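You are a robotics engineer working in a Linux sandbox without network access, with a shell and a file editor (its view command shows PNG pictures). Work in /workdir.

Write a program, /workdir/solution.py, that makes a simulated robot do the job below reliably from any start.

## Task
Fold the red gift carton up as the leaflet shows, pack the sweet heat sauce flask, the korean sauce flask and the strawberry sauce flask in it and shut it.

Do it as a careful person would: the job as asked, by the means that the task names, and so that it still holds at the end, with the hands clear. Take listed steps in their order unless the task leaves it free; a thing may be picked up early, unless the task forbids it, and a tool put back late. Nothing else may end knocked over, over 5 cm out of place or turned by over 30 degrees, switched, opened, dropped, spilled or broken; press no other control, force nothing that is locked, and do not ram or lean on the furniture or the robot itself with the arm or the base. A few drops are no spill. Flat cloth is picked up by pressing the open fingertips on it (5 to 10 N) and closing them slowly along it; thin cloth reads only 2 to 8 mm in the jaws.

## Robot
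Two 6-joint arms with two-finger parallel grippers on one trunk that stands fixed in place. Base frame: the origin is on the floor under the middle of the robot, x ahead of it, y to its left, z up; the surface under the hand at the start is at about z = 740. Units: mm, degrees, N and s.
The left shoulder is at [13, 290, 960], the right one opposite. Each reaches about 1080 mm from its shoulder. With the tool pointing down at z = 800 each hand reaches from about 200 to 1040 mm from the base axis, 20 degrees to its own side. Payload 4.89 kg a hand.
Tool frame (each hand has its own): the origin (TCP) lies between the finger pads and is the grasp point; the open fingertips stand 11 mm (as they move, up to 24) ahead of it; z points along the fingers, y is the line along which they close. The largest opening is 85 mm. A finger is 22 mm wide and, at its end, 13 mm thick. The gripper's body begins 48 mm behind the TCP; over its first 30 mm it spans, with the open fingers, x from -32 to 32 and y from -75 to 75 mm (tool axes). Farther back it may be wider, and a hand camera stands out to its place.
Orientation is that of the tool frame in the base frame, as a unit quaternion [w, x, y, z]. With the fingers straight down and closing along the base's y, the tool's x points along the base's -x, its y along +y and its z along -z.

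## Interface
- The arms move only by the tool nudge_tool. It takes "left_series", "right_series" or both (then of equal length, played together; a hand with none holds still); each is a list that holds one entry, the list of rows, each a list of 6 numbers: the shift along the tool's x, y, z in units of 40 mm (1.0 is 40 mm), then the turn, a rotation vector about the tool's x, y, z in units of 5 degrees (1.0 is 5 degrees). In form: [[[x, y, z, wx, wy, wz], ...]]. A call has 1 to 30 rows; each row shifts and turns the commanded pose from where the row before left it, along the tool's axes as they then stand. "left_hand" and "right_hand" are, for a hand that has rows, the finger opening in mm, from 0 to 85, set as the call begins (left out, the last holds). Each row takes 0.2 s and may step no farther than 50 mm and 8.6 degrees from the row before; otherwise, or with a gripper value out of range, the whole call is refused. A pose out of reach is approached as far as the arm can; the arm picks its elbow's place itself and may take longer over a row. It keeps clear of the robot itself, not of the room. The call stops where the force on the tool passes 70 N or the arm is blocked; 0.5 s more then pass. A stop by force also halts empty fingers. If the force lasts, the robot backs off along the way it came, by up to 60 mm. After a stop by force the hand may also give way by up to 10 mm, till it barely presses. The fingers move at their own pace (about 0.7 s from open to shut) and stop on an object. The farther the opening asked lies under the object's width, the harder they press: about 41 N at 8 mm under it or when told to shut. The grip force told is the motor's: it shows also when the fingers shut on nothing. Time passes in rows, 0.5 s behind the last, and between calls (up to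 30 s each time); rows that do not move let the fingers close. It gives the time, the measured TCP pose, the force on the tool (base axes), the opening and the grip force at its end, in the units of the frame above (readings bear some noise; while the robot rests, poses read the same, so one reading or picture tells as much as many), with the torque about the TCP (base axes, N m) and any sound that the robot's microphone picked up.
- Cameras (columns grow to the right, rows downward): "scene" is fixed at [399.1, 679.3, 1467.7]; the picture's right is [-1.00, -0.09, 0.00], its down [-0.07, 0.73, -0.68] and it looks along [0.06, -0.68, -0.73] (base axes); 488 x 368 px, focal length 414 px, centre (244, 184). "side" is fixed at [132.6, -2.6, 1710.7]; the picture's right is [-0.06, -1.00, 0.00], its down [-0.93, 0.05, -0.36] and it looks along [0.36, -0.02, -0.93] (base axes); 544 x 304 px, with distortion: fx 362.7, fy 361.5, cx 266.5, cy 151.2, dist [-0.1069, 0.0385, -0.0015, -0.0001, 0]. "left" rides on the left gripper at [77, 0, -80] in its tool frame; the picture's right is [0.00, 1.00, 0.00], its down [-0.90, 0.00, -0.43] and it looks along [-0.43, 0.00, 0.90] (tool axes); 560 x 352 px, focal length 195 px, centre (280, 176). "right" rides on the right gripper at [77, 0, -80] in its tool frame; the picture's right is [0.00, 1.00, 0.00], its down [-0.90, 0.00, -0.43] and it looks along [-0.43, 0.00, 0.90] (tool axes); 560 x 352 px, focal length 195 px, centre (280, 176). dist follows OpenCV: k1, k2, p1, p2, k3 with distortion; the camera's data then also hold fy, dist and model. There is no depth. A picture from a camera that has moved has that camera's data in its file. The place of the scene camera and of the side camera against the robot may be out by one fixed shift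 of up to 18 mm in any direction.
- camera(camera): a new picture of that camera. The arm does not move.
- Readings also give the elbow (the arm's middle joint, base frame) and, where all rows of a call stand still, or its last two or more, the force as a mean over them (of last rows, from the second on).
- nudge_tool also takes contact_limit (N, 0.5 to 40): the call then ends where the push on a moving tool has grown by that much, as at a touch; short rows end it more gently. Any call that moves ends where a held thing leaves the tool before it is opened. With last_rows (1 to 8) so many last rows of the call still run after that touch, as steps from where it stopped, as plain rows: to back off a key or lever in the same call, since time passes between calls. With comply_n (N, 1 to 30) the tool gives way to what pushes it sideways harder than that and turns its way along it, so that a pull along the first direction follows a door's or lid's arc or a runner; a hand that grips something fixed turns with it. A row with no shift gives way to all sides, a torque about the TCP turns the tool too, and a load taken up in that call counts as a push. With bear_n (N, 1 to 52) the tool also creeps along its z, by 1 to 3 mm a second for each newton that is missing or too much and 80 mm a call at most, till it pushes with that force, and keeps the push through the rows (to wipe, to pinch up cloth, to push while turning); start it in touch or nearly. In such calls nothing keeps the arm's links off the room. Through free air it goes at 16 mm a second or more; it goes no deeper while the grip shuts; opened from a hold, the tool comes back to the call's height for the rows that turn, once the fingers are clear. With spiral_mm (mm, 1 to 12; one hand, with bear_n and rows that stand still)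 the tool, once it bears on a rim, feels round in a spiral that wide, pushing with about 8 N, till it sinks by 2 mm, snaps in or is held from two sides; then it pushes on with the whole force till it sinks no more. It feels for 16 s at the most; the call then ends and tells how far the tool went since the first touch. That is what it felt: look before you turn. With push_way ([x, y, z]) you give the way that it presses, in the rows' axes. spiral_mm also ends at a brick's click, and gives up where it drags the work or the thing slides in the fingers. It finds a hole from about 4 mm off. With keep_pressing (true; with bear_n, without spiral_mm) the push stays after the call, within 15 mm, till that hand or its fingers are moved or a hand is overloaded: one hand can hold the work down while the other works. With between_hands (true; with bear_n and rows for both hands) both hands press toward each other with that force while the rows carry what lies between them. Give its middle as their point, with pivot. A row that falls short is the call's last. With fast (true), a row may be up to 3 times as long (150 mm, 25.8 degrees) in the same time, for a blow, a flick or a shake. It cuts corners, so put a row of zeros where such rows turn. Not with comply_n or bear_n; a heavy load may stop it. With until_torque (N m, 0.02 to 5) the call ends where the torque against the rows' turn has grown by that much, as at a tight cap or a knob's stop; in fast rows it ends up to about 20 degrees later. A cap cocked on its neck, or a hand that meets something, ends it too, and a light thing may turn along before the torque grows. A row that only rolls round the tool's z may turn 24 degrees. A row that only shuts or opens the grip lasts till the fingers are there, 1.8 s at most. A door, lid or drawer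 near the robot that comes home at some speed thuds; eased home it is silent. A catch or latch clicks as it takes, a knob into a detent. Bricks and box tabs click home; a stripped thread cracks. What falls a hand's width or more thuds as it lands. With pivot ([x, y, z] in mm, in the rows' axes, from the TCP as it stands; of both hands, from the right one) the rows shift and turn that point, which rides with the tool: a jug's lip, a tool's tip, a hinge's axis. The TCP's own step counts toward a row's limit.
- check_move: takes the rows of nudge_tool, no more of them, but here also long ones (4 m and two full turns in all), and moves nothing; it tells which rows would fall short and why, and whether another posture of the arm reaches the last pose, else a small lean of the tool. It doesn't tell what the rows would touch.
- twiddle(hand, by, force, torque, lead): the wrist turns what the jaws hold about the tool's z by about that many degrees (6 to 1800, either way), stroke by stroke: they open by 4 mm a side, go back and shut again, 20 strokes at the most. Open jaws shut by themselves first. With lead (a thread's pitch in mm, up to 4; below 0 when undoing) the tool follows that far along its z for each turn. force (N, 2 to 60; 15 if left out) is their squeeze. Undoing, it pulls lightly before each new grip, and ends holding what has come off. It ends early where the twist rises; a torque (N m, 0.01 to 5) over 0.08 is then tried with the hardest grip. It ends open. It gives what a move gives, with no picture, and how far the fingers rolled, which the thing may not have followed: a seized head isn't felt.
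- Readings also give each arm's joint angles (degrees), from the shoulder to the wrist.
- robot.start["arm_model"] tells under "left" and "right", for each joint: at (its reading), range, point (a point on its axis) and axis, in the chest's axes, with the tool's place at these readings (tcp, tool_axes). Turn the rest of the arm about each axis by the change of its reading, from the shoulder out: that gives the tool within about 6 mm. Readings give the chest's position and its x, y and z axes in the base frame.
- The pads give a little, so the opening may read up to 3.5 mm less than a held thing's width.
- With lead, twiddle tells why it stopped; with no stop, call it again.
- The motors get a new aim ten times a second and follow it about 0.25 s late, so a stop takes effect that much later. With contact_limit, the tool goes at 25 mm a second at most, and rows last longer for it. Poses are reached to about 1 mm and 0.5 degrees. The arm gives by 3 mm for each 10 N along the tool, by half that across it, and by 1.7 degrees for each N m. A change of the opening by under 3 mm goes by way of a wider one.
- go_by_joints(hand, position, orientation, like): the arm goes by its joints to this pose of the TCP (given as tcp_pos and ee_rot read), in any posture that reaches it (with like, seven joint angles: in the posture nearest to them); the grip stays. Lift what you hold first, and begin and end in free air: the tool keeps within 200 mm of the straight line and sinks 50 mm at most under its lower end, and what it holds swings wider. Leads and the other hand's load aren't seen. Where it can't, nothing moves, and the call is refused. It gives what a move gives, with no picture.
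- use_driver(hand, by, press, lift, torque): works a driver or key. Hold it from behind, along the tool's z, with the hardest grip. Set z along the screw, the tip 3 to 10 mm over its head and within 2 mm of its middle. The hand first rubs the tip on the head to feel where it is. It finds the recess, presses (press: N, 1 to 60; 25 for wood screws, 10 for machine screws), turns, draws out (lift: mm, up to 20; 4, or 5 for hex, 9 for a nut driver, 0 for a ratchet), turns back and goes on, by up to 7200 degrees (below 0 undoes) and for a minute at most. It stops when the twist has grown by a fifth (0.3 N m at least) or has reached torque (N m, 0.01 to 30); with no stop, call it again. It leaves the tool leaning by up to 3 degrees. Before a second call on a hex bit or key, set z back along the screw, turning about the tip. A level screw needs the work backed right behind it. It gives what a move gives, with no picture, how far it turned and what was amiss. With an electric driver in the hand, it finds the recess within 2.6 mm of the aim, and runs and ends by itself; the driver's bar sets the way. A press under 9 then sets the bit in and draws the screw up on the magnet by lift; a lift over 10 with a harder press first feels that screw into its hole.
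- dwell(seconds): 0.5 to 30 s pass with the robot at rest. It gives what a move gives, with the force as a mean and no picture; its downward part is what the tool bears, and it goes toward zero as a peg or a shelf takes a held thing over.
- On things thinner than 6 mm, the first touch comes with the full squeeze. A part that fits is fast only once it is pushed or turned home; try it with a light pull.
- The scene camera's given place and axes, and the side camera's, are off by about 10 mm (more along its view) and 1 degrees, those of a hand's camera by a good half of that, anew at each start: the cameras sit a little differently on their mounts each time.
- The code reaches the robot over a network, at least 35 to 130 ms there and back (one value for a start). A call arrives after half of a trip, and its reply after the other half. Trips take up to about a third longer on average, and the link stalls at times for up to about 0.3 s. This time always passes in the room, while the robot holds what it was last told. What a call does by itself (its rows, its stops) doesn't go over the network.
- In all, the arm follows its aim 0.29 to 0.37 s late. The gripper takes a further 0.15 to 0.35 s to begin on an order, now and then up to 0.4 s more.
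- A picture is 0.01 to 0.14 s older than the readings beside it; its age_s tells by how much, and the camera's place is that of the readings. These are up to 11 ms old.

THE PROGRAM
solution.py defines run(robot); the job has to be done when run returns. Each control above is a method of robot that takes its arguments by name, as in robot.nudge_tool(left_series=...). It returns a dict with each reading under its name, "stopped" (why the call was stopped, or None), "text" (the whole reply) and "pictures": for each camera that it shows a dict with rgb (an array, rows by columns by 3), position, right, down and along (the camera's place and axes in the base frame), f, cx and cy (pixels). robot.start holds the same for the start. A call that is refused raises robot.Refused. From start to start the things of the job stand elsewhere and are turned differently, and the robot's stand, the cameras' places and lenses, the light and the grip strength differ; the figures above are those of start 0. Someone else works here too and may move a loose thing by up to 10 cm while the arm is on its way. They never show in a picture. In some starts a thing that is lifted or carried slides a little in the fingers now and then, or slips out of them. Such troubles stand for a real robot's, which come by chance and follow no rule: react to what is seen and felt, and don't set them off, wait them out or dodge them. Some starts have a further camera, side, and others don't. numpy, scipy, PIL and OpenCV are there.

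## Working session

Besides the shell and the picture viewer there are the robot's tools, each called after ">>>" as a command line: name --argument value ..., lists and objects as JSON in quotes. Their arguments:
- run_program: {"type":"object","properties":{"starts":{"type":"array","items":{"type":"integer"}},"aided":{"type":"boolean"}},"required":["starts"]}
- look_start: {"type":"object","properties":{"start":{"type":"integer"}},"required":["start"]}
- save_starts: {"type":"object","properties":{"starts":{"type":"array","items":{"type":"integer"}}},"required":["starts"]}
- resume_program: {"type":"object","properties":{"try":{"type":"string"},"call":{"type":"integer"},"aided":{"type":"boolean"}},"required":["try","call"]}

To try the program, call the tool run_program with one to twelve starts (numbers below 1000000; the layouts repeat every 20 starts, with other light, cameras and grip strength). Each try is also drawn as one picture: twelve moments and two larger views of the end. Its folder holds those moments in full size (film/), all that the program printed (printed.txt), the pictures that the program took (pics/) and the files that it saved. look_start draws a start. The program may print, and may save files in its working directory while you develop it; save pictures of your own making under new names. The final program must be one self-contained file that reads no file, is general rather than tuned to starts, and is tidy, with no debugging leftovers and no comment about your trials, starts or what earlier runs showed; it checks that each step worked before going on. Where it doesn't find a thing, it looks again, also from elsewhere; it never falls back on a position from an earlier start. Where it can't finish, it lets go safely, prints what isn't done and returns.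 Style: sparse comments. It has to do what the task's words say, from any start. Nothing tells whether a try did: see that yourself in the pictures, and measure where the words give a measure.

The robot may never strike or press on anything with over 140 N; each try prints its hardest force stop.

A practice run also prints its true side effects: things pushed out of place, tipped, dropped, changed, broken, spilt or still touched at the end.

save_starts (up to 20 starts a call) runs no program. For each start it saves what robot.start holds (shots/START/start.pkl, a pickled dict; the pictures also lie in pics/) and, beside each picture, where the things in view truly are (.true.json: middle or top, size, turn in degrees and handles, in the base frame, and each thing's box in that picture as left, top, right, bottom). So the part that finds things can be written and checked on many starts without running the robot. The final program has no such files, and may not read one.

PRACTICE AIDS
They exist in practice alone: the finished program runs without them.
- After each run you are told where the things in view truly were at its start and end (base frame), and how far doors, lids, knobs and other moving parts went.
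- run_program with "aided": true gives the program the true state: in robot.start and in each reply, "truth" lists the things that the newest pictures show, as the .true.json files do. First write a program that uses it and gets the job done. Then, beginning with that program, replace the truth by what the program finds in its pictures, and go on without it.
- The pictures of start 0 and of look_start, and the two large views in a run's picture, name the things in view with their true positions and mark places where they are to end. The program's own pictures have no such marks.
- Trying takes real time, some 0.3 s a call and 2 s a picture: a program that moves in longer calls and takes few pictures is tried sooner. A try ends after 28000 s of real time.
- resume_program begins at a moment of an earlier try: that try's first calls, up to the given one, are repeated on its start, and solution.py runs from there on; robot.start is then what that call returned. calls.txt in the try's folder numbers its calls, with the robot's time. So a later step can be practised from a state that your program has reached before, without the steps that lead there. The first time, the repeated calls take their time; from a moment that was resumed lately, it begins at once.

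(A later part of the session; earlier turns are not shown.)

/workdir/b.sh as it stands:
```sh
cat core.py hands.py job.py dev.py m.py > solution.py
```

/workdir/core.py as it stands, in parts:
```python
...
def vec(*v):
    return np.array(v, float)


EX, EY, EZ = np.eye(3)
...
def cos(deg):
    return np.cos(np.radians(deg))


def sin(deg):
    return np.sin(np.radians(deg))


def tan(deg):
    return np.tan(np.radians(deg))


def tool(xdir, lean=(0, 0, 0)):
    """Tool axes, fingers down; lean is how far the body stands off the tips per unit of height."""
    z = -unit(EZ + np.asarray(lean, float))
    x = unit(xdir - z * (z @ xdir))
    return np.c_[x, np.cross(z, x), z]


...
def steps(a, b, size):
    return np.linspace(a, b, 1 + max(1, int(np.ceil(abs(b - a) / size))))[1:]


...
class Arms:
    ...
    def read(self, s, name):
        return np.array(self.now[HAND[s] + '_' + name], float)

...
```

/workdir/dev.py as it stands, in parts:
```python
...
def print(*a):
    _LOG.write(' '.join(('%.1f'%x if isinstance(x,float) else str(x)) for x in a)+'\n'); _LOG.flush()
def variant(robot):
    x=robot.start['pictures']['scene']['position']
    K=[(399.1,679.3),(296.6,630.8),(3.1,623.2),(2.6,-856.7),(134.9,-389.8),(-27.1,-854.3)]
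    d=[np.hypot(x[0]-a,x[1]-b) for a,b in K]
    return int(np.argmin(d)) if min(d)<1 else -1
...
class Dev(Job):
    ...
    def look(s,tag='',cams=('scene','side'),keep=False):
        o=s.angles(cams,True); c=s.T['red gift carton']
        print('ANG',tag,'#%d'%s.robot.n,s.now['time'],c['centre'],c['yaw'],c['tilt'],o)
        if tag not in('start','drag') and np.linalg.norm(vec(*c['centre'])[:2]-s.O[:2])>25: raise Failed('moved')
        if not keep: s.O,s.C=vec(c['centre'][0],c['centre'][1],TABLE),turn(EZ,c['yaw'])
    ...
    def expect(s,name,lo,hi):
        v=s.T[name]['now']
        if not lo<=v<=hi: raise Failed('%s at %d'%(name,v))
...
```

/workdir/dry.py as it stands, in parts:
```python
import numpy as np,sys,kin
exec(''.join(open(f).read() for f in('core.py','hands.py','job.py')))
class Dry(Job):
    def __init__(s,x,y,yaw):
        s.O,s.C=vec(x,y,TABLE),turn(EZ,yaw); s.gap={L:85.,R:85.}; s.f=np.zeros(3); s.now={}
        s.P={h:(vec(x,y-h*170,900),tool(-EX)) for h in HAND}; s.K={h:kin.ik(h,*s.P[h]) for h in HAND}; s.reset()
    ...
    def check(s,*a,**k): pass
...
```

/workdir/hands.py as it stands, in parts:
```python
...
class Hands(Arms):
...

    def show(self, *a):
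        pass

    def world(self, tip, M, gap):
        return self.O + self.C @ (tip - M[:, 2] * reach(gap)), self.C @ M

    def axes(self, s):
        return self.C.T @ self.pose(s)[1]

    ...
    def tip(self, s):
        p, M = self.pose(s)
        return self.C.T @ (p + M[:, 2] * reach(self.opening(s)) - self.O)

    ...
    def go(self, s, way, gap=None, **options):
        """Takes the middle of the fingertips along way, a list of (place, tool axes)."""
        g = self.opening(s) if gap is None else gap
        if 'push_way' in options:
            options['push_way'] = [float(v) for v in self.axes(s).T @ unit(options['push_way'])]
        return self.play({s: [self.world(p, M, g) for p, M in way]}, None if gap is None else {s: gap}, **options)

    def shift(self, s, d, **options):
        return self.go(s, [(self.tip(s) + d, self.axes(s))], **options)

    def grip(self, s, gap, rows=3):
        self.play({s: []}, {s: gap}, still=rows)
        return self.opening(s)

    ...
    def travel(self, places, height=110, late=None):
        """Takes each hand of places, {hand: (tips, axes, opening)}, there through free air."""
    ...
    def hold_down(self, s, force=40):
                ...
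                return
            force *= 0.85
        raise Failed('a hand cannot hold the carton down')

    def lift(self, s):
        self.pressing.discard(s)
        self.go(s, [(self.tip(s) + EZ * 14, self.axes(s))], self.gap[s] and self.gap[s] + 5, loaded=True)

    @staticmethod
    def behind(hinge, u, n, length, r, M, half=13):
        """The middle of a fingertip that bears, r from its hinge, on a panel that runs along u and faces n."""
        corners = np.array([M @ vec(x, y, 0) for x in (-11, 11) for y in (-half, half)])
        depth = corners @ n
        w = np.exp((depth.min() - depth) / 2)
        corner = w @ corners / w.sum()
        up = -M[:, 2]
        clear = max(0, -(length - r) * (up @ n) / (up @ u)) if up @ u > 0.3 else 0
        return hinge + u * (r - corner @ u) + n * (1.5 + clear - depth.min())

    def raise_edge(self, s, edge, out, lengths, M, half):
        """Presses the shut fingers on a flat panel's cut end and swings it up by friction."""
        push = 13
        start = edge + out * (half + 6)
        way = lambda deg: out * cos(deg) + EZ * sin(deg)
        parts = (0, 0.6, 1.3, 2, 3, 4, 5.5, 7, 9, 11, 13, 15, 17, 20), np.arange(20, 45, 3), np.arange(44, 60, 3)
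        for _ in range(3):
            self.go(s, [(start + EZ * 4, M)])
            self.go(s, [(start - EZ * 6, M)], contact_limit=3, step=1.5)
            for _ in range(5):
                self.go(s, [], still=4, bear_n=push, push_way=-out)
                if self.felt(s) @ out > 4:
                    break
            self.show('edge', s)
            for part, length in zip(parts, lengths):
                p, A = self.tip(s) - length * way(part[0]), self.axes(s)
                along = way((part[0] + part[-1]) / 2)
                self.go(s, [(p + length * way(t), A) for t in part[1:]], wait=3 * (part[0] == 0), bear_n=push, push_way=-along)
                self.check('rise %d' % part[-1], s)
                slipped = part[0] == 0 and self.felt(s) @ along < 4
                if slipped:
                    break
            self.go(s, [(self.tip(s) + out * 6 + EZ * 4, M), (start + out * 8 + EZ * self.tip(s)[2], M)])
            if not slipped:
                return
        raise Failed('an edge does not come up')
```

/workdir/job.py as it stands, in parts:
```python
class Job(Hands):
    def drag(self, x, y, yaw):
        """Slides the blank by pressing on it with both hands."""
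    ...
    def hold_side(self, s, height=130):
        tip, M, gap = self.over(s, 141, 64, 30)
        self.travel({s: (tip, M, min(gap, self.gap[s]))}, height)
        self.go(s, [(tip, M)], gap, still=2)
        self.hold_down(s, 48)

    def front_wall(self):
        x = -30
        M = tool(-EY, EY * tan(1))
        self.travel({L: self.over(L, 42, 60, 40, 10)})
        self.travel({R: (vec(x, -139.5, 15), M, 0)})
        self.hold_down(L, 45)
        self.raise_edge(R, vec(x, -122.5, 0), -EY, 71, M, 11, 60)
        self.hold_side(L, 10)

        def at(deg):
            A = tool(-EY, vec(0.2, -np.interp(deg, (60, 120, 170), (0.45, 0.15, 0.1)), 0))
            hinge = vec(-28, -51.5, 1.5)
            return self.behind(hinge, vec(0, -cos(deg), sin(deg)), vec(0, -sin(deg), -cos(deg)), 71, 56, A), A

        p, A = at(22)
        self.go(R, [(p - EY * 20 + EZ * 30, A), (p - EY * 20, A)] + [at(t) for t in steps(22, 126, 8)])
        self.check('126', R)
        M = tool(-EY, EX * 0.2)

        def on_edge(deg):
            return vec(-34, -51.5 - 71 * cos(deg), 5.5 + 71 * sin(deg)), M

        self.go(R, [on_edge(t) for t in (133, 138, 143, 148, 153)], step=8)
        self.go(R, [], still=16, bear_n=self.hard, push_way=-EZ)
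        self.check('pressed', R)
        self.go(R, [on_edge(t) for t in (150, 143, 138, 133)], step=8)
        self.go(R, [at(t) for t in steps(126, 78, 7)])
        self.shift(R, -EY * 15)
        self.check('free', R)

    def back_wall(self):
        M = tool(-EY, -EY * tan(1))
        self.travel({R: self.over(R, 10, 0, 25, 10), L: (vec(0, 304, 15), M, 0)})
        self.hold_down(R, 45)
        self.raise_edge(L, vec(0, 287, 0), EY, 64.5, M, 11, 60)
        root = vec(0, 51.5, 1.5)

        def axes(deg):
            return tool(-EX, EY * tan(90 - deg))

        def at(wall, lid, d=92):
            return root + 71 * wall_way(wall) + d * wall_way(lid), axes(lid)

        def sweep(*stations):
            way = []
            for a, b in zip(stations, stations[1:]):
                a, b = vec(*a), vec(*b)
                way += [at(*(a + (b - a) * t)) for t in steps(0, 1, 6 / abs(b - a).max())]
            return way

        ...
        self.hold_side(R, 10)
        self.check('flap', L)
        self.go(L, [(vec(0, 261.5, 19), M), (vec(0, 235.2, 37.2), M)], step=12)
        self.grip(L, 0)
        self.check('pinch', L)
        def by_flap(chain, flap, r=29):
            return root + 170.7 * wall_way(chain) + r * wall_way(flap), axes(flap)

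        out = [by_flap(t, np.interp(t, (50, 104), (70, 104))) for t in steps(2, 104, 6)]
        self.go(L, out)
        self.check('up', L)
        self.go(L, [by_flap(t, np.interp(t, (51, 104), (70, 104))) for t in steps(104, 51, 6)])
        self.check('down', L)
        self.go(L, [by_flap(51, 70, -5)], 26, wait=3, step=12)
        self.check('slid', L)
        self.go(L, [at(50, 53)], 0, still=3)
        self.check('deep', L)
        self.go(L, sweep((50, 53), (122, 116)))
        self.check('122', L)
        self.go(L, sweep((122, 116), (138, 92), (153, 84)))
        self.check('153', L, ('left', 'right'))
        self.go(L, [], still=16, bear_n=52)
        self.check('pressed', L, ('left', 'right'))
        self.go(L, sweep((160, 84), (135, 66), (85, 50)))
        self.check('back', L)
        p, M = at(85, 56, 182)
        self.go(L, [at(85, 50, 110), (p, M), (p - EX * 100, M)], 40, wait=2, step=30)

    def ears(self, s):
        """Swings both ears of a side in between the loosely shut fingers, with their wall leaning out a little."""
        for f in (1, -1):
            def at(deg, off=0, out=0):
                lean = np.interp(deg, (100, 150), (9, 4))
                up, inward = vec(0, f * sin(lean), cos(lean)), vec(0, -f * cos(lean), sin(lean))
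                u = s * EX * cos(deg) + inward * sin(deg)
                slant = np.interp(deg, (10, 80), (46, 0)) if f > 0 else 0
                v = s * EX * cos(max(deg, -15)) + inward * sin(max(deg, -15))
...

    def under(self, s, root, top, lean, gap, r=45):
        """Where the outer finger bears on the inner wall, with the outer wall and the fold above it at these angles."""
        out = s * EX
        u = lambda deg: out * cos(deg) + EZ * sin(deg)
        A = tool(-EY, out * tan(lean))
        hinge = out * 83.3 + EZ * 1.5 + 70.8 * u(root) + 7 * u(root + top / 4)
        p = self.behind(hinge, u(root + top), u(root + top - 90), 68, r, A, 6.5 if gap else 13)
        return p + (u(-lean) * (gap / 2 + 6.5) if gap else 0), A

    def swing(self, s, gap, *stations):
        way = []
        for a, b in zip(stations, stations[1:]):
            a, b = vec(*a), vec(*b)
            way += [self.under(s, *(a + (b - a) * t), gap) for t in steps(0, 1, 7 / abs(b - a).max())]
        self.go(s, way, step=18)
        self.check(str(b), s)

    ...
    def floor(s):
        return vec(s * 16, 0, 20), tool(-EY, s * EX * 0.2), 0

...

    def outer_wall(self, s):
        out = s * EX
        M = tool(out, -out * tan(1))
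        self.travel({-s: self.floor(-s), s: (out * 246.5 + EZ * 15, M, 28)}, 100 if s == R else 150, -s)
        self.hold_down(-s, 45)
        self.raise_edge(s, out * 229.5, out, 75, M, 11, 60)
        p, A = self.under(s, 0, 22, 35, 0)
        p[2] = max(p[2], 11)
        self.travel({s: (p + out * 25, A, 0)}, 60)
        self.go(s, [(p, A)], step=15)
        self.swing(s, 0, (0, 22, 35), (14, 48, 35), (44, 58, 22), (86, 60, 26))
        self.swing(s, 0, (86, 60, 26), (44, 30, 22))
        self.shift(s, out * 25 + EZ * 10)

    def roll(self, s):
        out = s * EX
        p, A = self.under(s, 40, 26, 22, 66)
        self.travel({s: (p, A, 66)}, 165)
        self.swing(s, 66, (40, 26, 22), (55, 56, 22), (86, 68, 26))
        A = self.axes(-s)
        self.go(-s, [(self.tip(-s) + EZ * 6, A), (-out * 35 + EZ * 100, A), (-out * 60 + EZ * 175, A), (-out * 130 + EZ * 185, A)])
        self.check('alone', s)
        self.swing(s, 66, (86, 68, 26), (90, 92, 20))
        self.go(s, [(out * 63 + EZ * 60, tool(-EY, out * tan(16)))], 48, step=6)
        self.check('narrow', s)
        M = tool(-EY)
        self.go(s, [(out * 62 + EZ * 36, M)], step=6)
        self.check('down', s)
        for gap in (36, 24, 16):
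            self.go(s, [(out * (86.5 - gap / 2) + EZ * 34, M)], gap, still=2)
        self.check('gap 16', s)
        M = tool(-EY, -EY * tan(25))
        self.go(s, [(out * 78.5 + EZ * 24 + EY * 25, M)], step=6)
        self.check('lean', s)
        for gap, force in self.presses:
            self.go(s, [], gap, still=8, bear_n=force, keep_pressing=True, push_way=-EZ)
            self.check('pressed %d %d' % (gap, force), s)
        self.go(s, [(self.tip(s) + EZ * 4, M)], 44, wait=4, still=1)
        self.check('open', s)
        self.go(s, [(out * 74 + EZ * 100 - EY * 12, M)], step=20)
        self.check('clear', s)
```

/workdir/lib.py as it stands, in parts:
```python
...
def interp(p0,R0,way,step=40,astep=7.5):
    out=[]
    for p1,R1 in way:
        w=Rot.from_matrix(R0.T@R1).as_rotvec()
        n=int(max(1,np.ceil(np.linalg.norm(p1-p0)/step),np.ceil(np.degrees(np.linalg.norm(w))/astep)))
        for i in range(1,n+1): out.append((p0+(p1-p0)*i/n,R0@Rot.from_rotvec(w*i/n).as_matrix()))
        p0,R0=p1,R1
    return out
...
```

```bash
cd /workdir; python3 - <<'E'
j=open('job.py').read()
j=j.replace("self.hold_down(L, 45)\n        self.raise_edge(R, vec(x, -122.5, 0), -EY, 71, M, 11, 60)","self.hold_down(L, 42)\n        self.raise_edge(R, vec(x, -122.5, 0), -EY, (71, 69, 69), M, 11)")
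j=j.replace("self.raise_edge(L, vec(0, 287, 0), EY, 64.5, M, 11, 60)","self.raise_edge(L, vec(0, 287, 0), EY, (64.5, 62, 62), M, 11)")
j=j.replace("""        self.travel({s: (tip, M, min(gap, self.gap[s]))}, height)
        self.go(s, [(tip, M)], gap, still=2)
        self.hold_down(s, 48)""","""        self.travel({s: (tip, M, min(gap, self.gap[s]))}, height)
        if self.gap[s] < gap:
            self.go(s, [(tip, M)], gap, still=2)
        self.hold_down(s, 45)""")
a=j.index("        out = [by_flap"); b=j.index("        self.check('153'")
j=j[:a]+"""        self.go(L, [by_flap(t, np.interp(t, (50, 112, 130), (70, 112, 114))) for t in steps(2, 130, 6)])
        self.check('up', L)
        self.go(L, [by_flap(t, np.interp(t, (64, 112, 130), (83, 112, 114))) for t in steps(130, 64, 6)])
        self.check('down', L)
        self.go(L, [by_flap(64, 83, -5)], 26, wait=3, step=12)
        self.check('slid', L)
        self.anchor(L)
        self.go(L, [at(63, 66)], 0, still=3)
        self.check('deep', L)
        self.go(L, sweep((63, 66), (66, 66), (72, 45), (90, 50)))
        self.check('flipped', L)
        self.go(L, sweep((90, 50), (125, 70), (153, 84)))
"""+j[b:]
a=j.index("    def ears(self"); b=j.index("    def under(")
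j=j[:a]+'''    @staticmethod
    def fork(s, f, deg, lean=8, r=33, off=0, out=0, slant=0):
        """Fingertips astride the ear of side s on the back (f = 1) or front (f = -1) wall, which leans outward."""
        up, inward = vec(0, f * sin(lean), cos(lean)), vec(0, -f * cos(lean), sin(lean))
        u, v = (s * EX * cos(a) + inward * sin(a) for a in (deg, max(deg, -15)))
        z = -up * cos(slant) - v * sin(slant)
        x = f * (v * cos(slant) - up * sin(slant))
        h = 43 - 7 * min(slant / 30, 1)
        return vec(80 * s, 51.5 * f, 1.5) + u * r + up * h - inward * off - z * out, np.c_[x, np.cross(z, x), z]

    def ears(self, s):
        """Swings both ears of a side in between the loosely shut fingers."""
        for f in (1, -1):
            def at(deg, **more):
                slant = np.interp(deg, (10, 80), (46, 0)) if f > 0 else 0
                return self.fork(s, f, deg, np.interp(deg, (100, 150), (8, 4)), np.interp(deg, (10, 80, 105, 135), (28, 32, 32, 41)), slant=slant, **more)

            if f > 0:
                self.travel({s: (*at(0, off=18, out=55), 56)}, 150)
                self.go(s, [at(0, off=18)], step=20)
                self.go(s, [at(0, off=2)], 30, step=8)
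                first = 0
            else:
                self.travel({s: (*at(-36, out=40), 50)}, 85)
                self.go(s, [at(-36), at(-15)], step=20)
                first = -15
            self.go(s, [at(first)], 6, still=2)
            self.check('fork', s)
            self.go(s, [at(t) for t in steps(first, 154, 7)])
            self.check('154', s)
            self.go(s, [at(t) for t in steps(154, 86, 7)] + [at(86, out=20), at(86, out=42)], 10)
            self.check('free', s)

    def seat(self, s, f, force):
        """Stands a wall upright by pressing its ear down on the floor."""
        self.travel({s: (*self.fork(s, f, 80, 12, 30, out=40), 30)}, 150 if f < 0 else 85)
        self.go(s, [self.fork(s, f, 80, 12, 30)], step=20)
        self.grip(s, 0, 2)
        self.check('ear', s)
        self.go(s, [self.fork(s, f, 86, 0, 30)], step=6, astep=4)
        self.go(s, [], still=7, bear_n=force, keep_pressing=True, push_way=-EZ)
        self.check('seated', s)

    def leave(self, s, gap, up=45):
        self.go(s, [(self.tip(s) + EZ * 3, self.axes(s)), (self.tip(s) + EZ * up, self.axes(s))], gap, wait=3, step=22)

'''+j[b:]
a=j.index("    @staticmethod\n    def floor(")
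j=j[:a]+'''    def outer_wall(self, s):
        out = s * EX
        M = tool(out, -out * tan(1))
        self.travel({-s: (-out * 20 + EZ * 20, tool(-EY, -out * 0.2), 0), s: (out * 246.5 + EZ * 15, M, 28)}, 100 if s == L else 150, -s)
        self.hold_down(-s, 45)
        self.raise_edge(s, out * 229.5, out, (75, 67, 66), M, 11)
        p, A = self.under(s, 0, 22, 35, 0)
        p[2] = max(p[2], 11)
        self.travel({s: (p + out * 25, A, 0)}, 60)
        self.go(s, [(p, A)], step=15)
        self.swing(s, 0, (0, 22, 35), (14, 48, 35), (44, 58, 22), (86, 60, 26), (44, 30, 22))
        self.shift(s, out * 25 + EZ * 10)

    def roll(self, s):
        out = s * EX
        p, A = self.under(s, 40, 26, 22, 66)
        self.travel({s: (p + out * 24, A, 66)}, 150)
        self.swing(s, 66, (40, 27, 22), (40, 26, 22), (55, 56, 22), (86, 68, 26))
        self.swing(s, 66, (86, 68, 26), (90, 92, 20))
        self.go(s, [(out * 63 + EZ * 60, tool(-EY, out * tan(16)))], 48, step=6)
        self.check('narrow', s)
        M = tool(-EY)
        self.go(s, [(out * 62 + EZ * 36, M)], step=6)
        self.check('down', s)
        for gap in (36, 24, 16):
            self.go(s, [(out * (87 - gap / 2) + EZ * 34, M)], gap, still=1)
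        self.check('gap 16', s)
        M = tool(-EY, -EY * tan(25))
        self.go(s, [(out * 79.5 + EZ * 24 + EY * 22, M)], step=6)
        self.check('lean', s)
        for gap, force in self.presses:
            self.go(s, [], gap, still=8, bear_n=force, keep_pressing=True, push_way=-EZ)
            self.check('pressed %d %d' % (gap, force), s)

    def unpress(self, s):
        self.go(s, [(self.tip(s) + EZ * 6, self.axes(s))], 36, wait=3, still=1)
        self.check('open', s)
        self.go(s, [(s * EX * 76 + EZ * 100 - EY * 12, self.axes(s))], step=20)
        self.check('clear', s)
'''
j=j.replace("""            way += [self.under(s, *(a + (b - a) * t), gap) for t in steps(0, 1, 7 / abs(b - a).max())]
        self.go(s, way, step=18)""","""            way += [self.under(s, *(a + (b - a) * t), gap) for t in steps(0, 1, 7 / abs(b - a).max())]
        self.go(s, way, step=18)""")
open('job.py','w').write(j)
h=open('hands.py').read()
h=h.replace("""    def show(self, *a):
        pass
""","""    def show(self, *a):
        pass

    anchor = show
""")
open('hands.py','w').write(h)
d=open('dry.py').read()
d=d.replace("s.f=np.zeros(3); s.now={}","s.f=np.zeros(3); s.now={}; s.pressing=set()")
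open('dry.py','w').write(d)
E
python3 dry.py 'front_wall();back_wall();ears(L);hold_side(L);ears(R);outer_wall(L);outer_wall(R);seat(R,-1,20);leave(R,24);seat(R,1,30);roll(L);leave(R,24);roll(R);unpress(R);unpress(L)' '[(505,213,-87),(560,250,-80),(500,330,-88)]'
```

```text
(505, 213, -87)
  front_wall 
  back_wall( 
  ears(L)    
  hold_side( 
  ears(R)    
  outer_wall 
  outer_wall 
  seat(R,-1, arms 13 knuck-knuck@82,-21,68
  leave(R,24 arms 15 knuck-knuck@82,-21,71
  seat(R,1,3 arms 13 knuck-knuck@82,21,68
  roll(L)    arms 3 knuck-knuck@-24,0,73
  leave(R,24 
  roll(R)    arms 24 knuck-knuck@61,0,57
  unpress(R) arms 39 knuck-knuck@79,12,51
  unpress(L) arms 31 knuck-knuck@-75,-21,120
(560, 250, -80)
  front_wall 
  back_wall( 
  ears(L)    
  hold_side( 
  ears(R)    
  outer_wall 
  outer_wall 
  seat(R,-1, arms 13 knuck-knuck@82,-21,68
  leave(R,24 arms 15 knuck-knuck@82,-21,71
  seat(R,1,3 arms 13 knuck-knuck@82,21,68
  roll(L)    arms 3 knuck-knuck@-24,0,73
  leave(R,24 
  roll(R)    arms 24 knuck-knuck@61,0,57
  unpress(R) arms 39 knuck-knuck@79,12,51
  unpress(L) arms 31 knuck-knuck@-76,-21,120
(500, 330, -88)
  front_wall 
  back_wall( 
  ears(L)    
  hold_side( 
  ears(R)    
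  outer_wall 
  outer_wall 
  seat(R,-1, arms 13 knuck-knuck@82,-21,68
  leave(R,24 arms 15 knuck-knuck@82,-21,71
  seat(R,1,3 arms 13 knuck-knuck@82,21,68
  roll(L)    arms 3 knuck-knuck@-24,0,73
  leave(R,24 
  roll(R)    arms 24 knuck-knuck@62,0,57
  unpress(R) arms 39 knuck-knuck@79,12,51
  unpress(L) arms 32 knuck-knuck@-76,-21,120
```

```bash
cd /workdir; python3 - <<'E'
j=open('job.py').read()
j=j.replace("""        self.travel({s: (p + out * 24, A, 66)}, 150)
""","""        self.travel({s: (p + out * 24, A, 24)}, 150)
        self.go(s, [(p + out * 24, A)], 66, still=1)
""")
j=j.replace("out=40), 30)}, 150 if f < 0 else 85)","out=40), 26)}, 150 if f < 0 else 85)")
open('job.py','w').write(j)
E
cat > m.py <<'E'

def run(robot):
  b=Dev(robot); v=variant(robot)
  b.hard=45
  b.presses=[((11.5,45),(0,40)),((16,45),(11,45),(0,40)),((13,45),(10,45),(0,40)),((12,30),(12,50),(0,40))][v%4]
  try:
    b.drag(510,230,-88); b.look('drag')
    b.front_wall(); b.look('front')
    b.back_wall(); b.look('back'); b.expect('back wall',72,110)
    b.ears(L); b.hold_side(L); b.look('left ears'); b.expect('left front ear',55,110)
    b.ears(R); b.look('right ears')
    b.outer_wall(L); b.look('left outer')
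    b.outer_wall(R); b.look('right outer')
    b.seat(R,-1,20); b.leave(R,24); b.check('front seated',R)
    b.seat(R,1,30); b.look('walls')
    b.roll(L); b.leave(R,24); b.look('left side')
    b.roll(R); b.unpress(R); b.look('right side'); b.unpress(L); b.look('both')
  except Failed as e: print('FAILED',e)
E
./b.sh; python3 -c "import solution"
```

```text
(no output)
```

>>> run_program --starts '[0,20,40,60]' --aided true

```text
start 0: the program ran to its end; ended at 424 s after 279 calls; force stops 0; side effects: none; picture: runs/033_start0/film.png
truly, at the start (base frame, mm): red gift carton middle [472.0, 132.0, 741.0], turned -77.0 degrees; sweet heat sauce flask middle [569.0, -274.0, 752.0], turned 79.0 degrees; red gift carton inside top [476.0, 133.0, 743.0], turned -77.0 degrees; korean sauce flask middle [490.0, -254.0, 752.0], turned 72.0 degrees; strawberry sauce flask middle [410.0, -234.0, 752.0], turned 78.0 degrees; gift carton leaflet middle [803.0, -158.0, 873.0], turned -85.0 degrees; red gift carton right back ear middle [578.0, 52.0, 741.0], turned to 0.0 degrees (shut 90.0, open 0.0); red gift carton back wall middle [557.0, 152.0, 741.0], turned to -0.0 degrees (shut 90.0, open 0.0); red gift carton right outer wall middle [499.0, 16.0, 741.0], turned to 0.0 degrees (shut 90.0, open 0.0); red gift carton right lid wing middle [661.0, 76.0, 741.0], turned to 0.0 degrees (shut 90.0, open 0.0); red gift carton lid middle [640.0, 171.0, 741.0], turned to -0.0 degrees (shut 90.0, open 0.0); cream flask tray middle [489.0, -257.0, 747.0], turned 76.0 degrees; red gift carton right wall top middle [507.0, -21.0, 741.0], turned to -0.0 degrees (shut 90.0, open 0.0); red gift carton left back ear middle [532.0, 252.0, 741.0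], turned to 0.0 degrees (shut 90.0, open 0.0); red gift carton right inner wall middle [516.0, -58.0, 741.0], turned to -0.0 degrees (shut 90.0, open 0.0); red gift carton right front ear middle [412.0, 13.0, 741.0], turned to -0.0 degrees (shut 90.0, open 0.0)
truly, at the end (base frame, mm): red gift carton middle [514.0, 217.0, 741.0], turned -81.0 degrees; sweet heat sauce flask middle [569.0, -274.0, 752.0], turned 79.0 degrees; red gift carton inside top [518.0, 217.0, 743.0], turned -81.0 degrees; korean sauce flask middle [490.0, -254.0, 752.0], turned 72.0 degrees; strawberry sauce flask middle [410.0, -234.0, 752.0], turned 78.0 degrees; red gift carton right wall top middle [527.0, 137.0, 812.0], turned to 92.4 degrees (shut 90.0, open 0.0); red gift carton right front ear middle [495.0, 132.0, 777.0], turned to 89.4 degrees (shut 90.0, open 0.0); red gift carton left front ear middle [469.0, 296.0, 777.0], turned to 76.4 degrees (shut 90.0, open 0.0); red gift carton right inner wall middle [526.0, 141.0, 778.0], turned to 87.0 degrees (shut 90.0, open 0.0); red gift carton right outer wall middle [527.0, 134.0, 777.0], turned to 89.6 degrees (shut 90.0, open 0.0); red gift carton left back ear middle [529.0, 306.0, 775.0], turned to 74.0 degrees (shut 90.0, open 0.0); red gift carton left lid wing middle [582.0, 327.0, 848.0], turned to 0.7 degrees (shut 90.0, open 0.0); red gift carton right lid wing middle [613.0, 133.0, 848.0], turned to 0.0 degrees (shut 90.0, open 0.0); red gift carton front wall middle [460.0, 208.0, 776.0], turned to 84.7 degrees (shut 90.0, open 0.0); red gift carton left outer wall middle [496.0, 334.0, 746.0], turned to 7.6 degrees (shut 90.0, open 0.0); red gift carton lid middle [598.0, 230.0, 849.0], turned to -44.3 degrees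 (shut 90.0, open 0.0)
truly, parts that move: red gift carton right back ear turns from 90 (shut) to 0 (open) degrees: 0 at the start, -78.7 to 140.5 on the way, 89.5 at the end; red gift carton back wall turns from 90 (shut) to 0 (open) degrees: -0 at the start, -0.1 to 166.6 on the way, 90.9 at the end; red gift carton right outer wall turns from 90 (shut) to 0 (open) degrees: 0 at the start, -3 to 90.4 on the way, 89.6 at the end; red gift carton right lid wing turns from 90 (shut) to 0 (open) degrees: 0 at the start, 0 to 0.1 on the way, 0 at the end; red gift carton lid turns from 90 (shut) to 0 (open) degrees: -0 at the start, -85.8 to 5.9 on the way, -44.3 at the end; red gift carton right wall top turns from 90 (shut) to 0 (open) degrees: -0 at the start, -0 to 92.5 on the way, 92.4 at the end; red gift carton left back ear turns from 90 (shut) to 0 (open) degrees: 0 at the start, -40.2 to 142.4 on the way, 74 at the end; red gift carton right inner wall turns from 90 (shut) to 0 (open) degrees: -0 at the start, -0.1 to 135.6 on the way, 87 at the end

start 20: the program ran to its end; ended at 427 s after 281 calls; force stops 0; side effects: none; picture: runs/033_start20/film.png
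truly, at the start (base frame, mm): red gift carton middle [472.0, 133.0, 741.0], turned -77.0 degrees; sweet heat sauce flask middle [569.0, -274.0, 752.0], turned 79.0 degrees; red gift carton inside top [475.0, 133.0, 743.0], turned -77.0 degrees; korean sauce flask middle [490.0, -254.0, 752.0], turned 72.0 degrees; strawberry sauce flask middle [410.0, -233.0, 752.0], turned 78.0 degrees; gift carton leaflet middle [803.0, -158.0, 873.0], turned -85.0 degrees; red gift carton lid middle [640.0, 172.0, 741.0], turned to -0.0 degrees (shut 90.0, open 0.0); red gift carton right lid wing middle [661.0, 76.0, 741.0], turned to 0.0 degrees (shut 90.0, open 0.0); red gift carton back wall middle [556.0, 152.0, 741.0], turned to -0.0 degrees (shut 90.0, open 0.0); red gift carton tuck flap middle [719.0, 190.0, 741.0], turned to -0.0 degrees (shut 90.0, open 0.0); red gift carton right back ear middle [578.0, 52.0, 741.0], turned to 0.0 degrees (shut 90.0, open 0.0); red gift carton left lid wing middle [617.0, 267.0, 741.0], turned to 0.0 degrees (shut 90.0, open 0.0); red gift carton left back ear middle [532.0, 252.0, 741.0], turned to 0.0 degrees (shut 90.0, open 0.0); cream flask tray middle [489.0, -256.0, 747.0], turned 76.0 degrees; red gift carton right outer wall middle [499.0, 17.0, 741.0], turned to 0.0 degrees (shut 90.0, open 0.0); red gift carton right wall top middle [507.0, -21.0, 741.0], turned to -0.0 degrees (shut 90.0, open 0.0)
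truly, at the end (base frame, mm): red gift carton middle [518.0, 219.0, 741.0], turned -82.0 degrees; sweet heat sauce flask middle [569.0, -274.0, 752.0], turned 79.0 degrees; red gift carton inside top [522.0, 220.0, 743.0], turned -82.0 degrees; red gift carton right inner wall middle [531.0, 122.0, 811.0], turned to 76.7 degrees (shut 90.0, open 0.0); red gift carton right front ear middle [497.0, 132.0, 778.0], turned to 81.0 degrees (shut 90.0, open 0.0); red gift carton right wall top middle [535.0, 89.0, 798.0], turned to 38.2 degrees (shut 90.0, open 0.0); red gift carton left front ear middle [475.0, 299.0, 777.0], turned to 76.7 degrees (shut 90.0, open 0.0); red gift carton right outer wall middle [532.0, 113.0, 768.0], turned to 47.7 degrees (shut 90.0, open 0.0); red gift carton right back ear middle [562.0, 141.0, 778.0], turned to 80.1 degrees (shut 90.0, open 0.0); red gift carton left back ear middle [540.0, 309.0, 778.0], turned to 73.7 degrees (shut 90.0, open 0.0); red gift carton front wall middle [464.0, 212.0, 776.0], turned to 84.5 degrees (shut 90.0, open 0.0); red gift carton left lid wing middle [601.0, 329.0, 844.0], turned to 0.5 degrees (shut 90.0, open 0.0); red gift carton left outer wall middle [503.0, 337.0, 748.0], turned to 9.8 degrees (shut 90.0, open 0.0); red gift carton right lid wing middle [627.0, 135.0, 844.0], turned to 0.0 degrees (shut 90.0, open 0.0); red gift carton back wall middle [573.0, 227.0, 777.0], turned to 83.5 degrees (shut 90.0, open 0.0); red gift carton left wall top middle [498.0, 375.0, 754.0], turned to 0.7 degrees (shut 90.0, open 0.0)
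truly, parts that move: red gift carton lid turns from 90 (shut) to 0 (open) degrees: -0 at the start, -85.4 to 5.8 on the way, -42.8 at the end; red gift carton right lid wing turns from 90 (shut) to 0 (open) degrees: 0 at the start, 0 to 0.1 on the way, 0 at the end; red gift carton back wall turns from 90 (shut) to 0 (open) degrees: -0 at the start, -0.1 to 166.4 on the way, 83.5 at the end; red gift carton tuck flap turns from 90 (shut) to 0 (open) degrees: -0 at the start, -17 to 64 on the way, 1 at the end; red gift carton right back ear turns from 90 (shut) to 0 (open) degrees: 0 at the start, -78.8 to 134.5 on the way, 80.1 at the end; red gift carton left lid wing turns from 90 (shut) to 0 (open) degrees: 0 at the start, 0 to 0.8 on the way, 0.5 at the end; red gift carton left back ear turns from 90 (shut) to 0 (open) degrees: 0 at the start, -39.8 to 142.1 on the way, 73.7 at the end; red gift carton right outer wall turns from 90 (shut) to 0 (open) degrees: 0 at the start, -5.5 to 90.5 on the way, 47.7 at the end

start 40: the program ran to its end; ended at 416 s after 283 calls; force stops 0; side effects: none; picture: runs/033_start40/film.png
truly, at the start (base frame, mm): red gift carton middle [472.0, 132.0, 741.0], turned -77.0 degrees; sweet heat sauce flask middle [569.0, -274.0, 752.0], turned 79.0 degrees; red gift carton inside top [476.0, 133.0, 743.0], turned -77.0 degrees; korean sauce flask middle [490.0, -254.0, 752.0], turned 72.0 degrees; strawberry sauce flask middle [410.0, -234.0, 752.0], turned 78.0 degrees; cream flask tray middle [489.0, -257.0, 747.0], turned 76.0 degrees; red gift carton back wall middle [557.0, 152.0, 741.0], turned to -0.0 degrees (shut 90.0, open 0.0); red gift carton left back ear middle [532.0, 252.0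, 741.0], turned to 0.0 degrees (shut 90.0, open 0.0); red gift carton lid middle [640.0, 171.0, 741.0], turned to -0.0 degrees (shut 90.0, open 0.0); red gift carton right back ear middle [578.0, 52.0, 741.0], turned to 0.0 degrees (shut 90.0, open 0.0); red gift carton left outer wall middle [445.0, 248.0, 741.0], turned to 0.0 degrees (shut 90.0, open 0.0); red gift carton left lid wing middle [617.0, 267.0, 741.0], turned to 0.0 degrees (shut 90.0, open 0.0); red gift carton right outer wall middle [499.0, 16.0, 741.0], turned to 0.0 degrees (shut 90.0, open 0.0); red gift carton right lid wing middle [661.0, 76.0, 741.0], turned to 0.0 degrees (shut 90.0, open 0.0); red gift carton front wall middle [387.0, 113.0, 741.0], turned to -0.0 degrees (shut 90.0, open 0.0); red gift carton left wall top middle [436.0, 286.0, 741.0], turned to -0.0 degrees (shut 90.0, open 0.0)
truly, at the end (base frame, mm): red gift carton middle [522.0, 217.0, 741.0], turned -82.0 degrees; sweet heat sauce flask middle [569.0, -274.0, 752.0], turned 79.0 degrees; red gift carton inside top [526.0, 218.0, 743.0], turned -82.0 degrees; korean sauce flask middle [490.0, -254.0, 752.0], turned 72.0 degrees; strawberry sauce flask middle [410.0, -234.0, 752.0], turned 78.0 degrees; red gift carton right wall top middle [533.0, 138.0, 813.0], turned to 90.0 degrees (shut 90.0, open 0.0); red gift carton right front ear middle [501.0, 134.0, 778.0], turned to 89.4 degrees (shut 90.0, open 0.0); red gift carton right inner wall middle [532.0, 142.0, 778.0], turned to 89.4 degrees (shut 90.0, open 0.0); red gift carton right outer wall middle [533.0, 135.0, 777.0], turned to 89.6 degrees (shut 90.0, open 0.0); red gift carton left front ear middle [477.0, 297.0, 778.0], turned to 76.4 degrees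 (shut 90.0, open 0.0); red gift carton left back ear middle [538.0, 307.0, 775.0], turned to 72.6 degrees (shut 90.0, open 0.0); red gift carton left lid wing middle [590.0, 326.0, 849.0], turned to 0.7 degrees (shut 90.0, open 0.0); red gift carton right lid wing middle [618.0, 132.0, 849.0], turned to 0.0 degrees (shut 90.0, open 0.0); red gift carton front wall middle [467.0, 210.0, 776.0], turned to 84.1 degrees (shut 90.0, open 0.0); red gift carton left outer wall middle [505.0, 335.0, 746.0], turned to 6.7 degrees (shut 90.0, open 0.0); red gift carton lid middle [604.0, 229.0, 850.0], turned to -43.2 degrees (shut 90.0, open 0.0)
truly, parts that move: red gift carton back wall turns from 90 (shut) to 0 (open) degrees: -0 at the start, -0.1 to 166.1 on the way, 91.1 at the end; red gift carton left back ear turns from 90 (shut) to 0 (open) degrees: 0 at the start, -39.4 to 141.2 on the way, 72.6 at the end; red gift carton lid turns from 90 (shut) to 0 (open) degrees: -0 at the start, -85.8 to 5.8 on the way, -43.2 at the end; red gift carton right back ear turns from 90 (shut) to 0 (open) degrees: 0 at the start, -78.8 to 134 on the way, 89.6 at the end; red gift carton left outer wall turns from 90 (shut) to 0 (open) degrees: 0 at the start, -0.2 to 44.2 on the way, 6.7 at the end; red gift carton left lid wing turns from 90 (shut) to 0 (open) degrees: 0 at the start, 0 to 1 on the way, 0.7 at the end; red gift carton right outer wall turns from 90 (shut) to 0 (open) degrees: 0 at the start, -2 to 90.4 on the way, 89.6 at the end; red gift carton right lid wing turns from 90 (shut) to 0 (open) degrees: 0 at the start, 0 to 0.1 on the way, 0 at the end

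start 60: the program ran to its end; ended at 425 s after 282 calls; force stops 0; side effects: none; picture: runs/033_start60/film.png
truly, at the start (base frame, mm): red gift carton middle [472.0, 133.0, 741.0], turned -77.0 degrees; sweet heat sauce flask middle [569.0, -274.0, 752.0], turned 79.0 degrees; red gift carton inside top [475.0, 133.0, 743.0], turned -77.0 degrees; korean sauce flask middle [490.0, -254.0, 752.0], turned 72.0 degrees; strawberry sauce flask middle [410.0, -233.0, 752.0], turned 78.0 degrees; red gift carton tuck flap middle [719.0, 190.0, 741.0], turned to -0.0 degrees (shut 90.0, open 0.0); red gift carton lid middle [640.0, 172.0, 741.0], turned to -0.0 degrees (shut 90.0, open 0.0); red gift carton left lid wing middle [617.0, 267.0, 741.0], turned to 0.0 degrees (shut 90.0, open 0.0); red gift carton right lid wing middle [661.0, 76.0, 741.0], turned to 0.0 degrees (shut 90.0, open 0.0); red gift carton back wall middle [556.0, 152.0, 741.0], turned to -0.0 degrees (shut 90.0, open 0.0); red gift carton left back ear middle [532.0, 252.0, 741.0], turned to 0.0 degrees (shut 90.0, open 0.0); red gift carton right back ear middle [578.0, 52.0, 741.0], turned to 0.0 degrees (shut 90.0, open 0.0); gift carton leaflet middle [803.0, -158.0, 873.0], turned -85.0 degrees; red gift carton left outer wall middle [445.0, 248.0, 741.0], turned to 0.0 degrees (shut 90.0, open 0.0); cream flask tray middle [489.0, -256.0, 747.0], turned 76.0 degrees; red gift carton right outer wall middle [499.0, 17.0, 741.0], turned to 0.0 degrees (shut 90.0, open 0.0)
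truly, at the end (base frame, mm): red gift carton middle [511.0, 215.0, 741.0], turned -84.0 degrees; sweet heat sauce flask middle [569.0, -274.0, 752.0], turned 79.0 degrees; red gift carton inside top [515.0, 215.0, 743.0], turned -84.0 degrees; korean sauce flask middle [490.0, -254.0, 752.0], turned 72.0 degrees; strawberry sauce flask middle [410.0, -233.0, 752.0], turned 78.0 degrees; red gift carton right front ear middle [490.0, 127.0, 776.0], turned to 77.0 degrees (shut 90.0, open 0.0); red gift carton left front ear middle [473.0, 297.0, 776.0], turned to 75.8 degrees (shut 90.0, open 0.0); red gift carton right back ear middle [552.0, 130.0, 777.0], turned to 69.5 degrees (shut 90.0, open 0.0); red gift carton left back ear middle [535.0, 304.0, 777.0], turned to 73.2 degrees (shut 90.0, open 0.0); red gift carton right lid wing middle [614.0, 126.0, 845.0], turned to 0.0 degrees (shut 90.0, open 0.0); red gift carton left lid wing middle [595.0, 322.0, 845.0], turned to 0.4 degrees (shut 90.0, open 0.0); red gift carton front wall middle [459.0, 210.0, 777.0], turned to 89.3 degrees (shut 90.0, open 0.0); red gift carton right outer wall middle [522.0, 97.0, 748.0], turned to 10.5 degrees (shut 90.0, open 0.0); red gift carton left outer wall middle [499.0, 333.0, 748.0], turned to 9.7 degrees (shut 90.0, open 0.0); red gift carton right wall top middle [526.0, 59.0, 755.0], turned to 0.7 degrees (shut 90.0, open 0.0); red gift carton back wall middle [565.0, 220.0, 777.0], turned to 85.3 degrees (shut 90.0, open 0.0)
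truly, parts that move: red gift carton tuck flap turns from 90 (shut) to 0 (open) degrees: -0 at the start, -16.5 to 64.1 on the way, 3.1 at the end; red gift carton lid turns from 90 (shut) to 0 (open) degrees: -0 at the start, -86.9 to 5.8 on the way, -44.5 at the end; red gift carton left lid wing turns from 90 (shut) to 0 (open) degrees: 0 at the start, 0 to 0.5 on the way, 0.4 at the end; red gift carton right lid wing turns from 90 (shut) to 0 (open) degrees: 0 at the start, 0 to 0.1 on the way, 0 at the end; red gift carton back wall turns from 90 (shut) to 0 (open) degrees: -0 at the start, -0.1 to 166.6 on the way, 85.3 at the end; red gift carton left back ear turns from 90 (shut) to 0 (open) degrees: 0 at the start, -39.9 to 142.2 on the way, 73.2 at the end; red gift carton right back ear turns from 90 (shut) to 0 (open) degrees: 0 at the start, -78.8 to 134.1 on the way, 69.5 at the end; red gift carton left outer wall turns from 90 (shut) to 0 (open) degrees: 0 at the start, -0.2 to 43.5 on the way, 9.7 at the end
```

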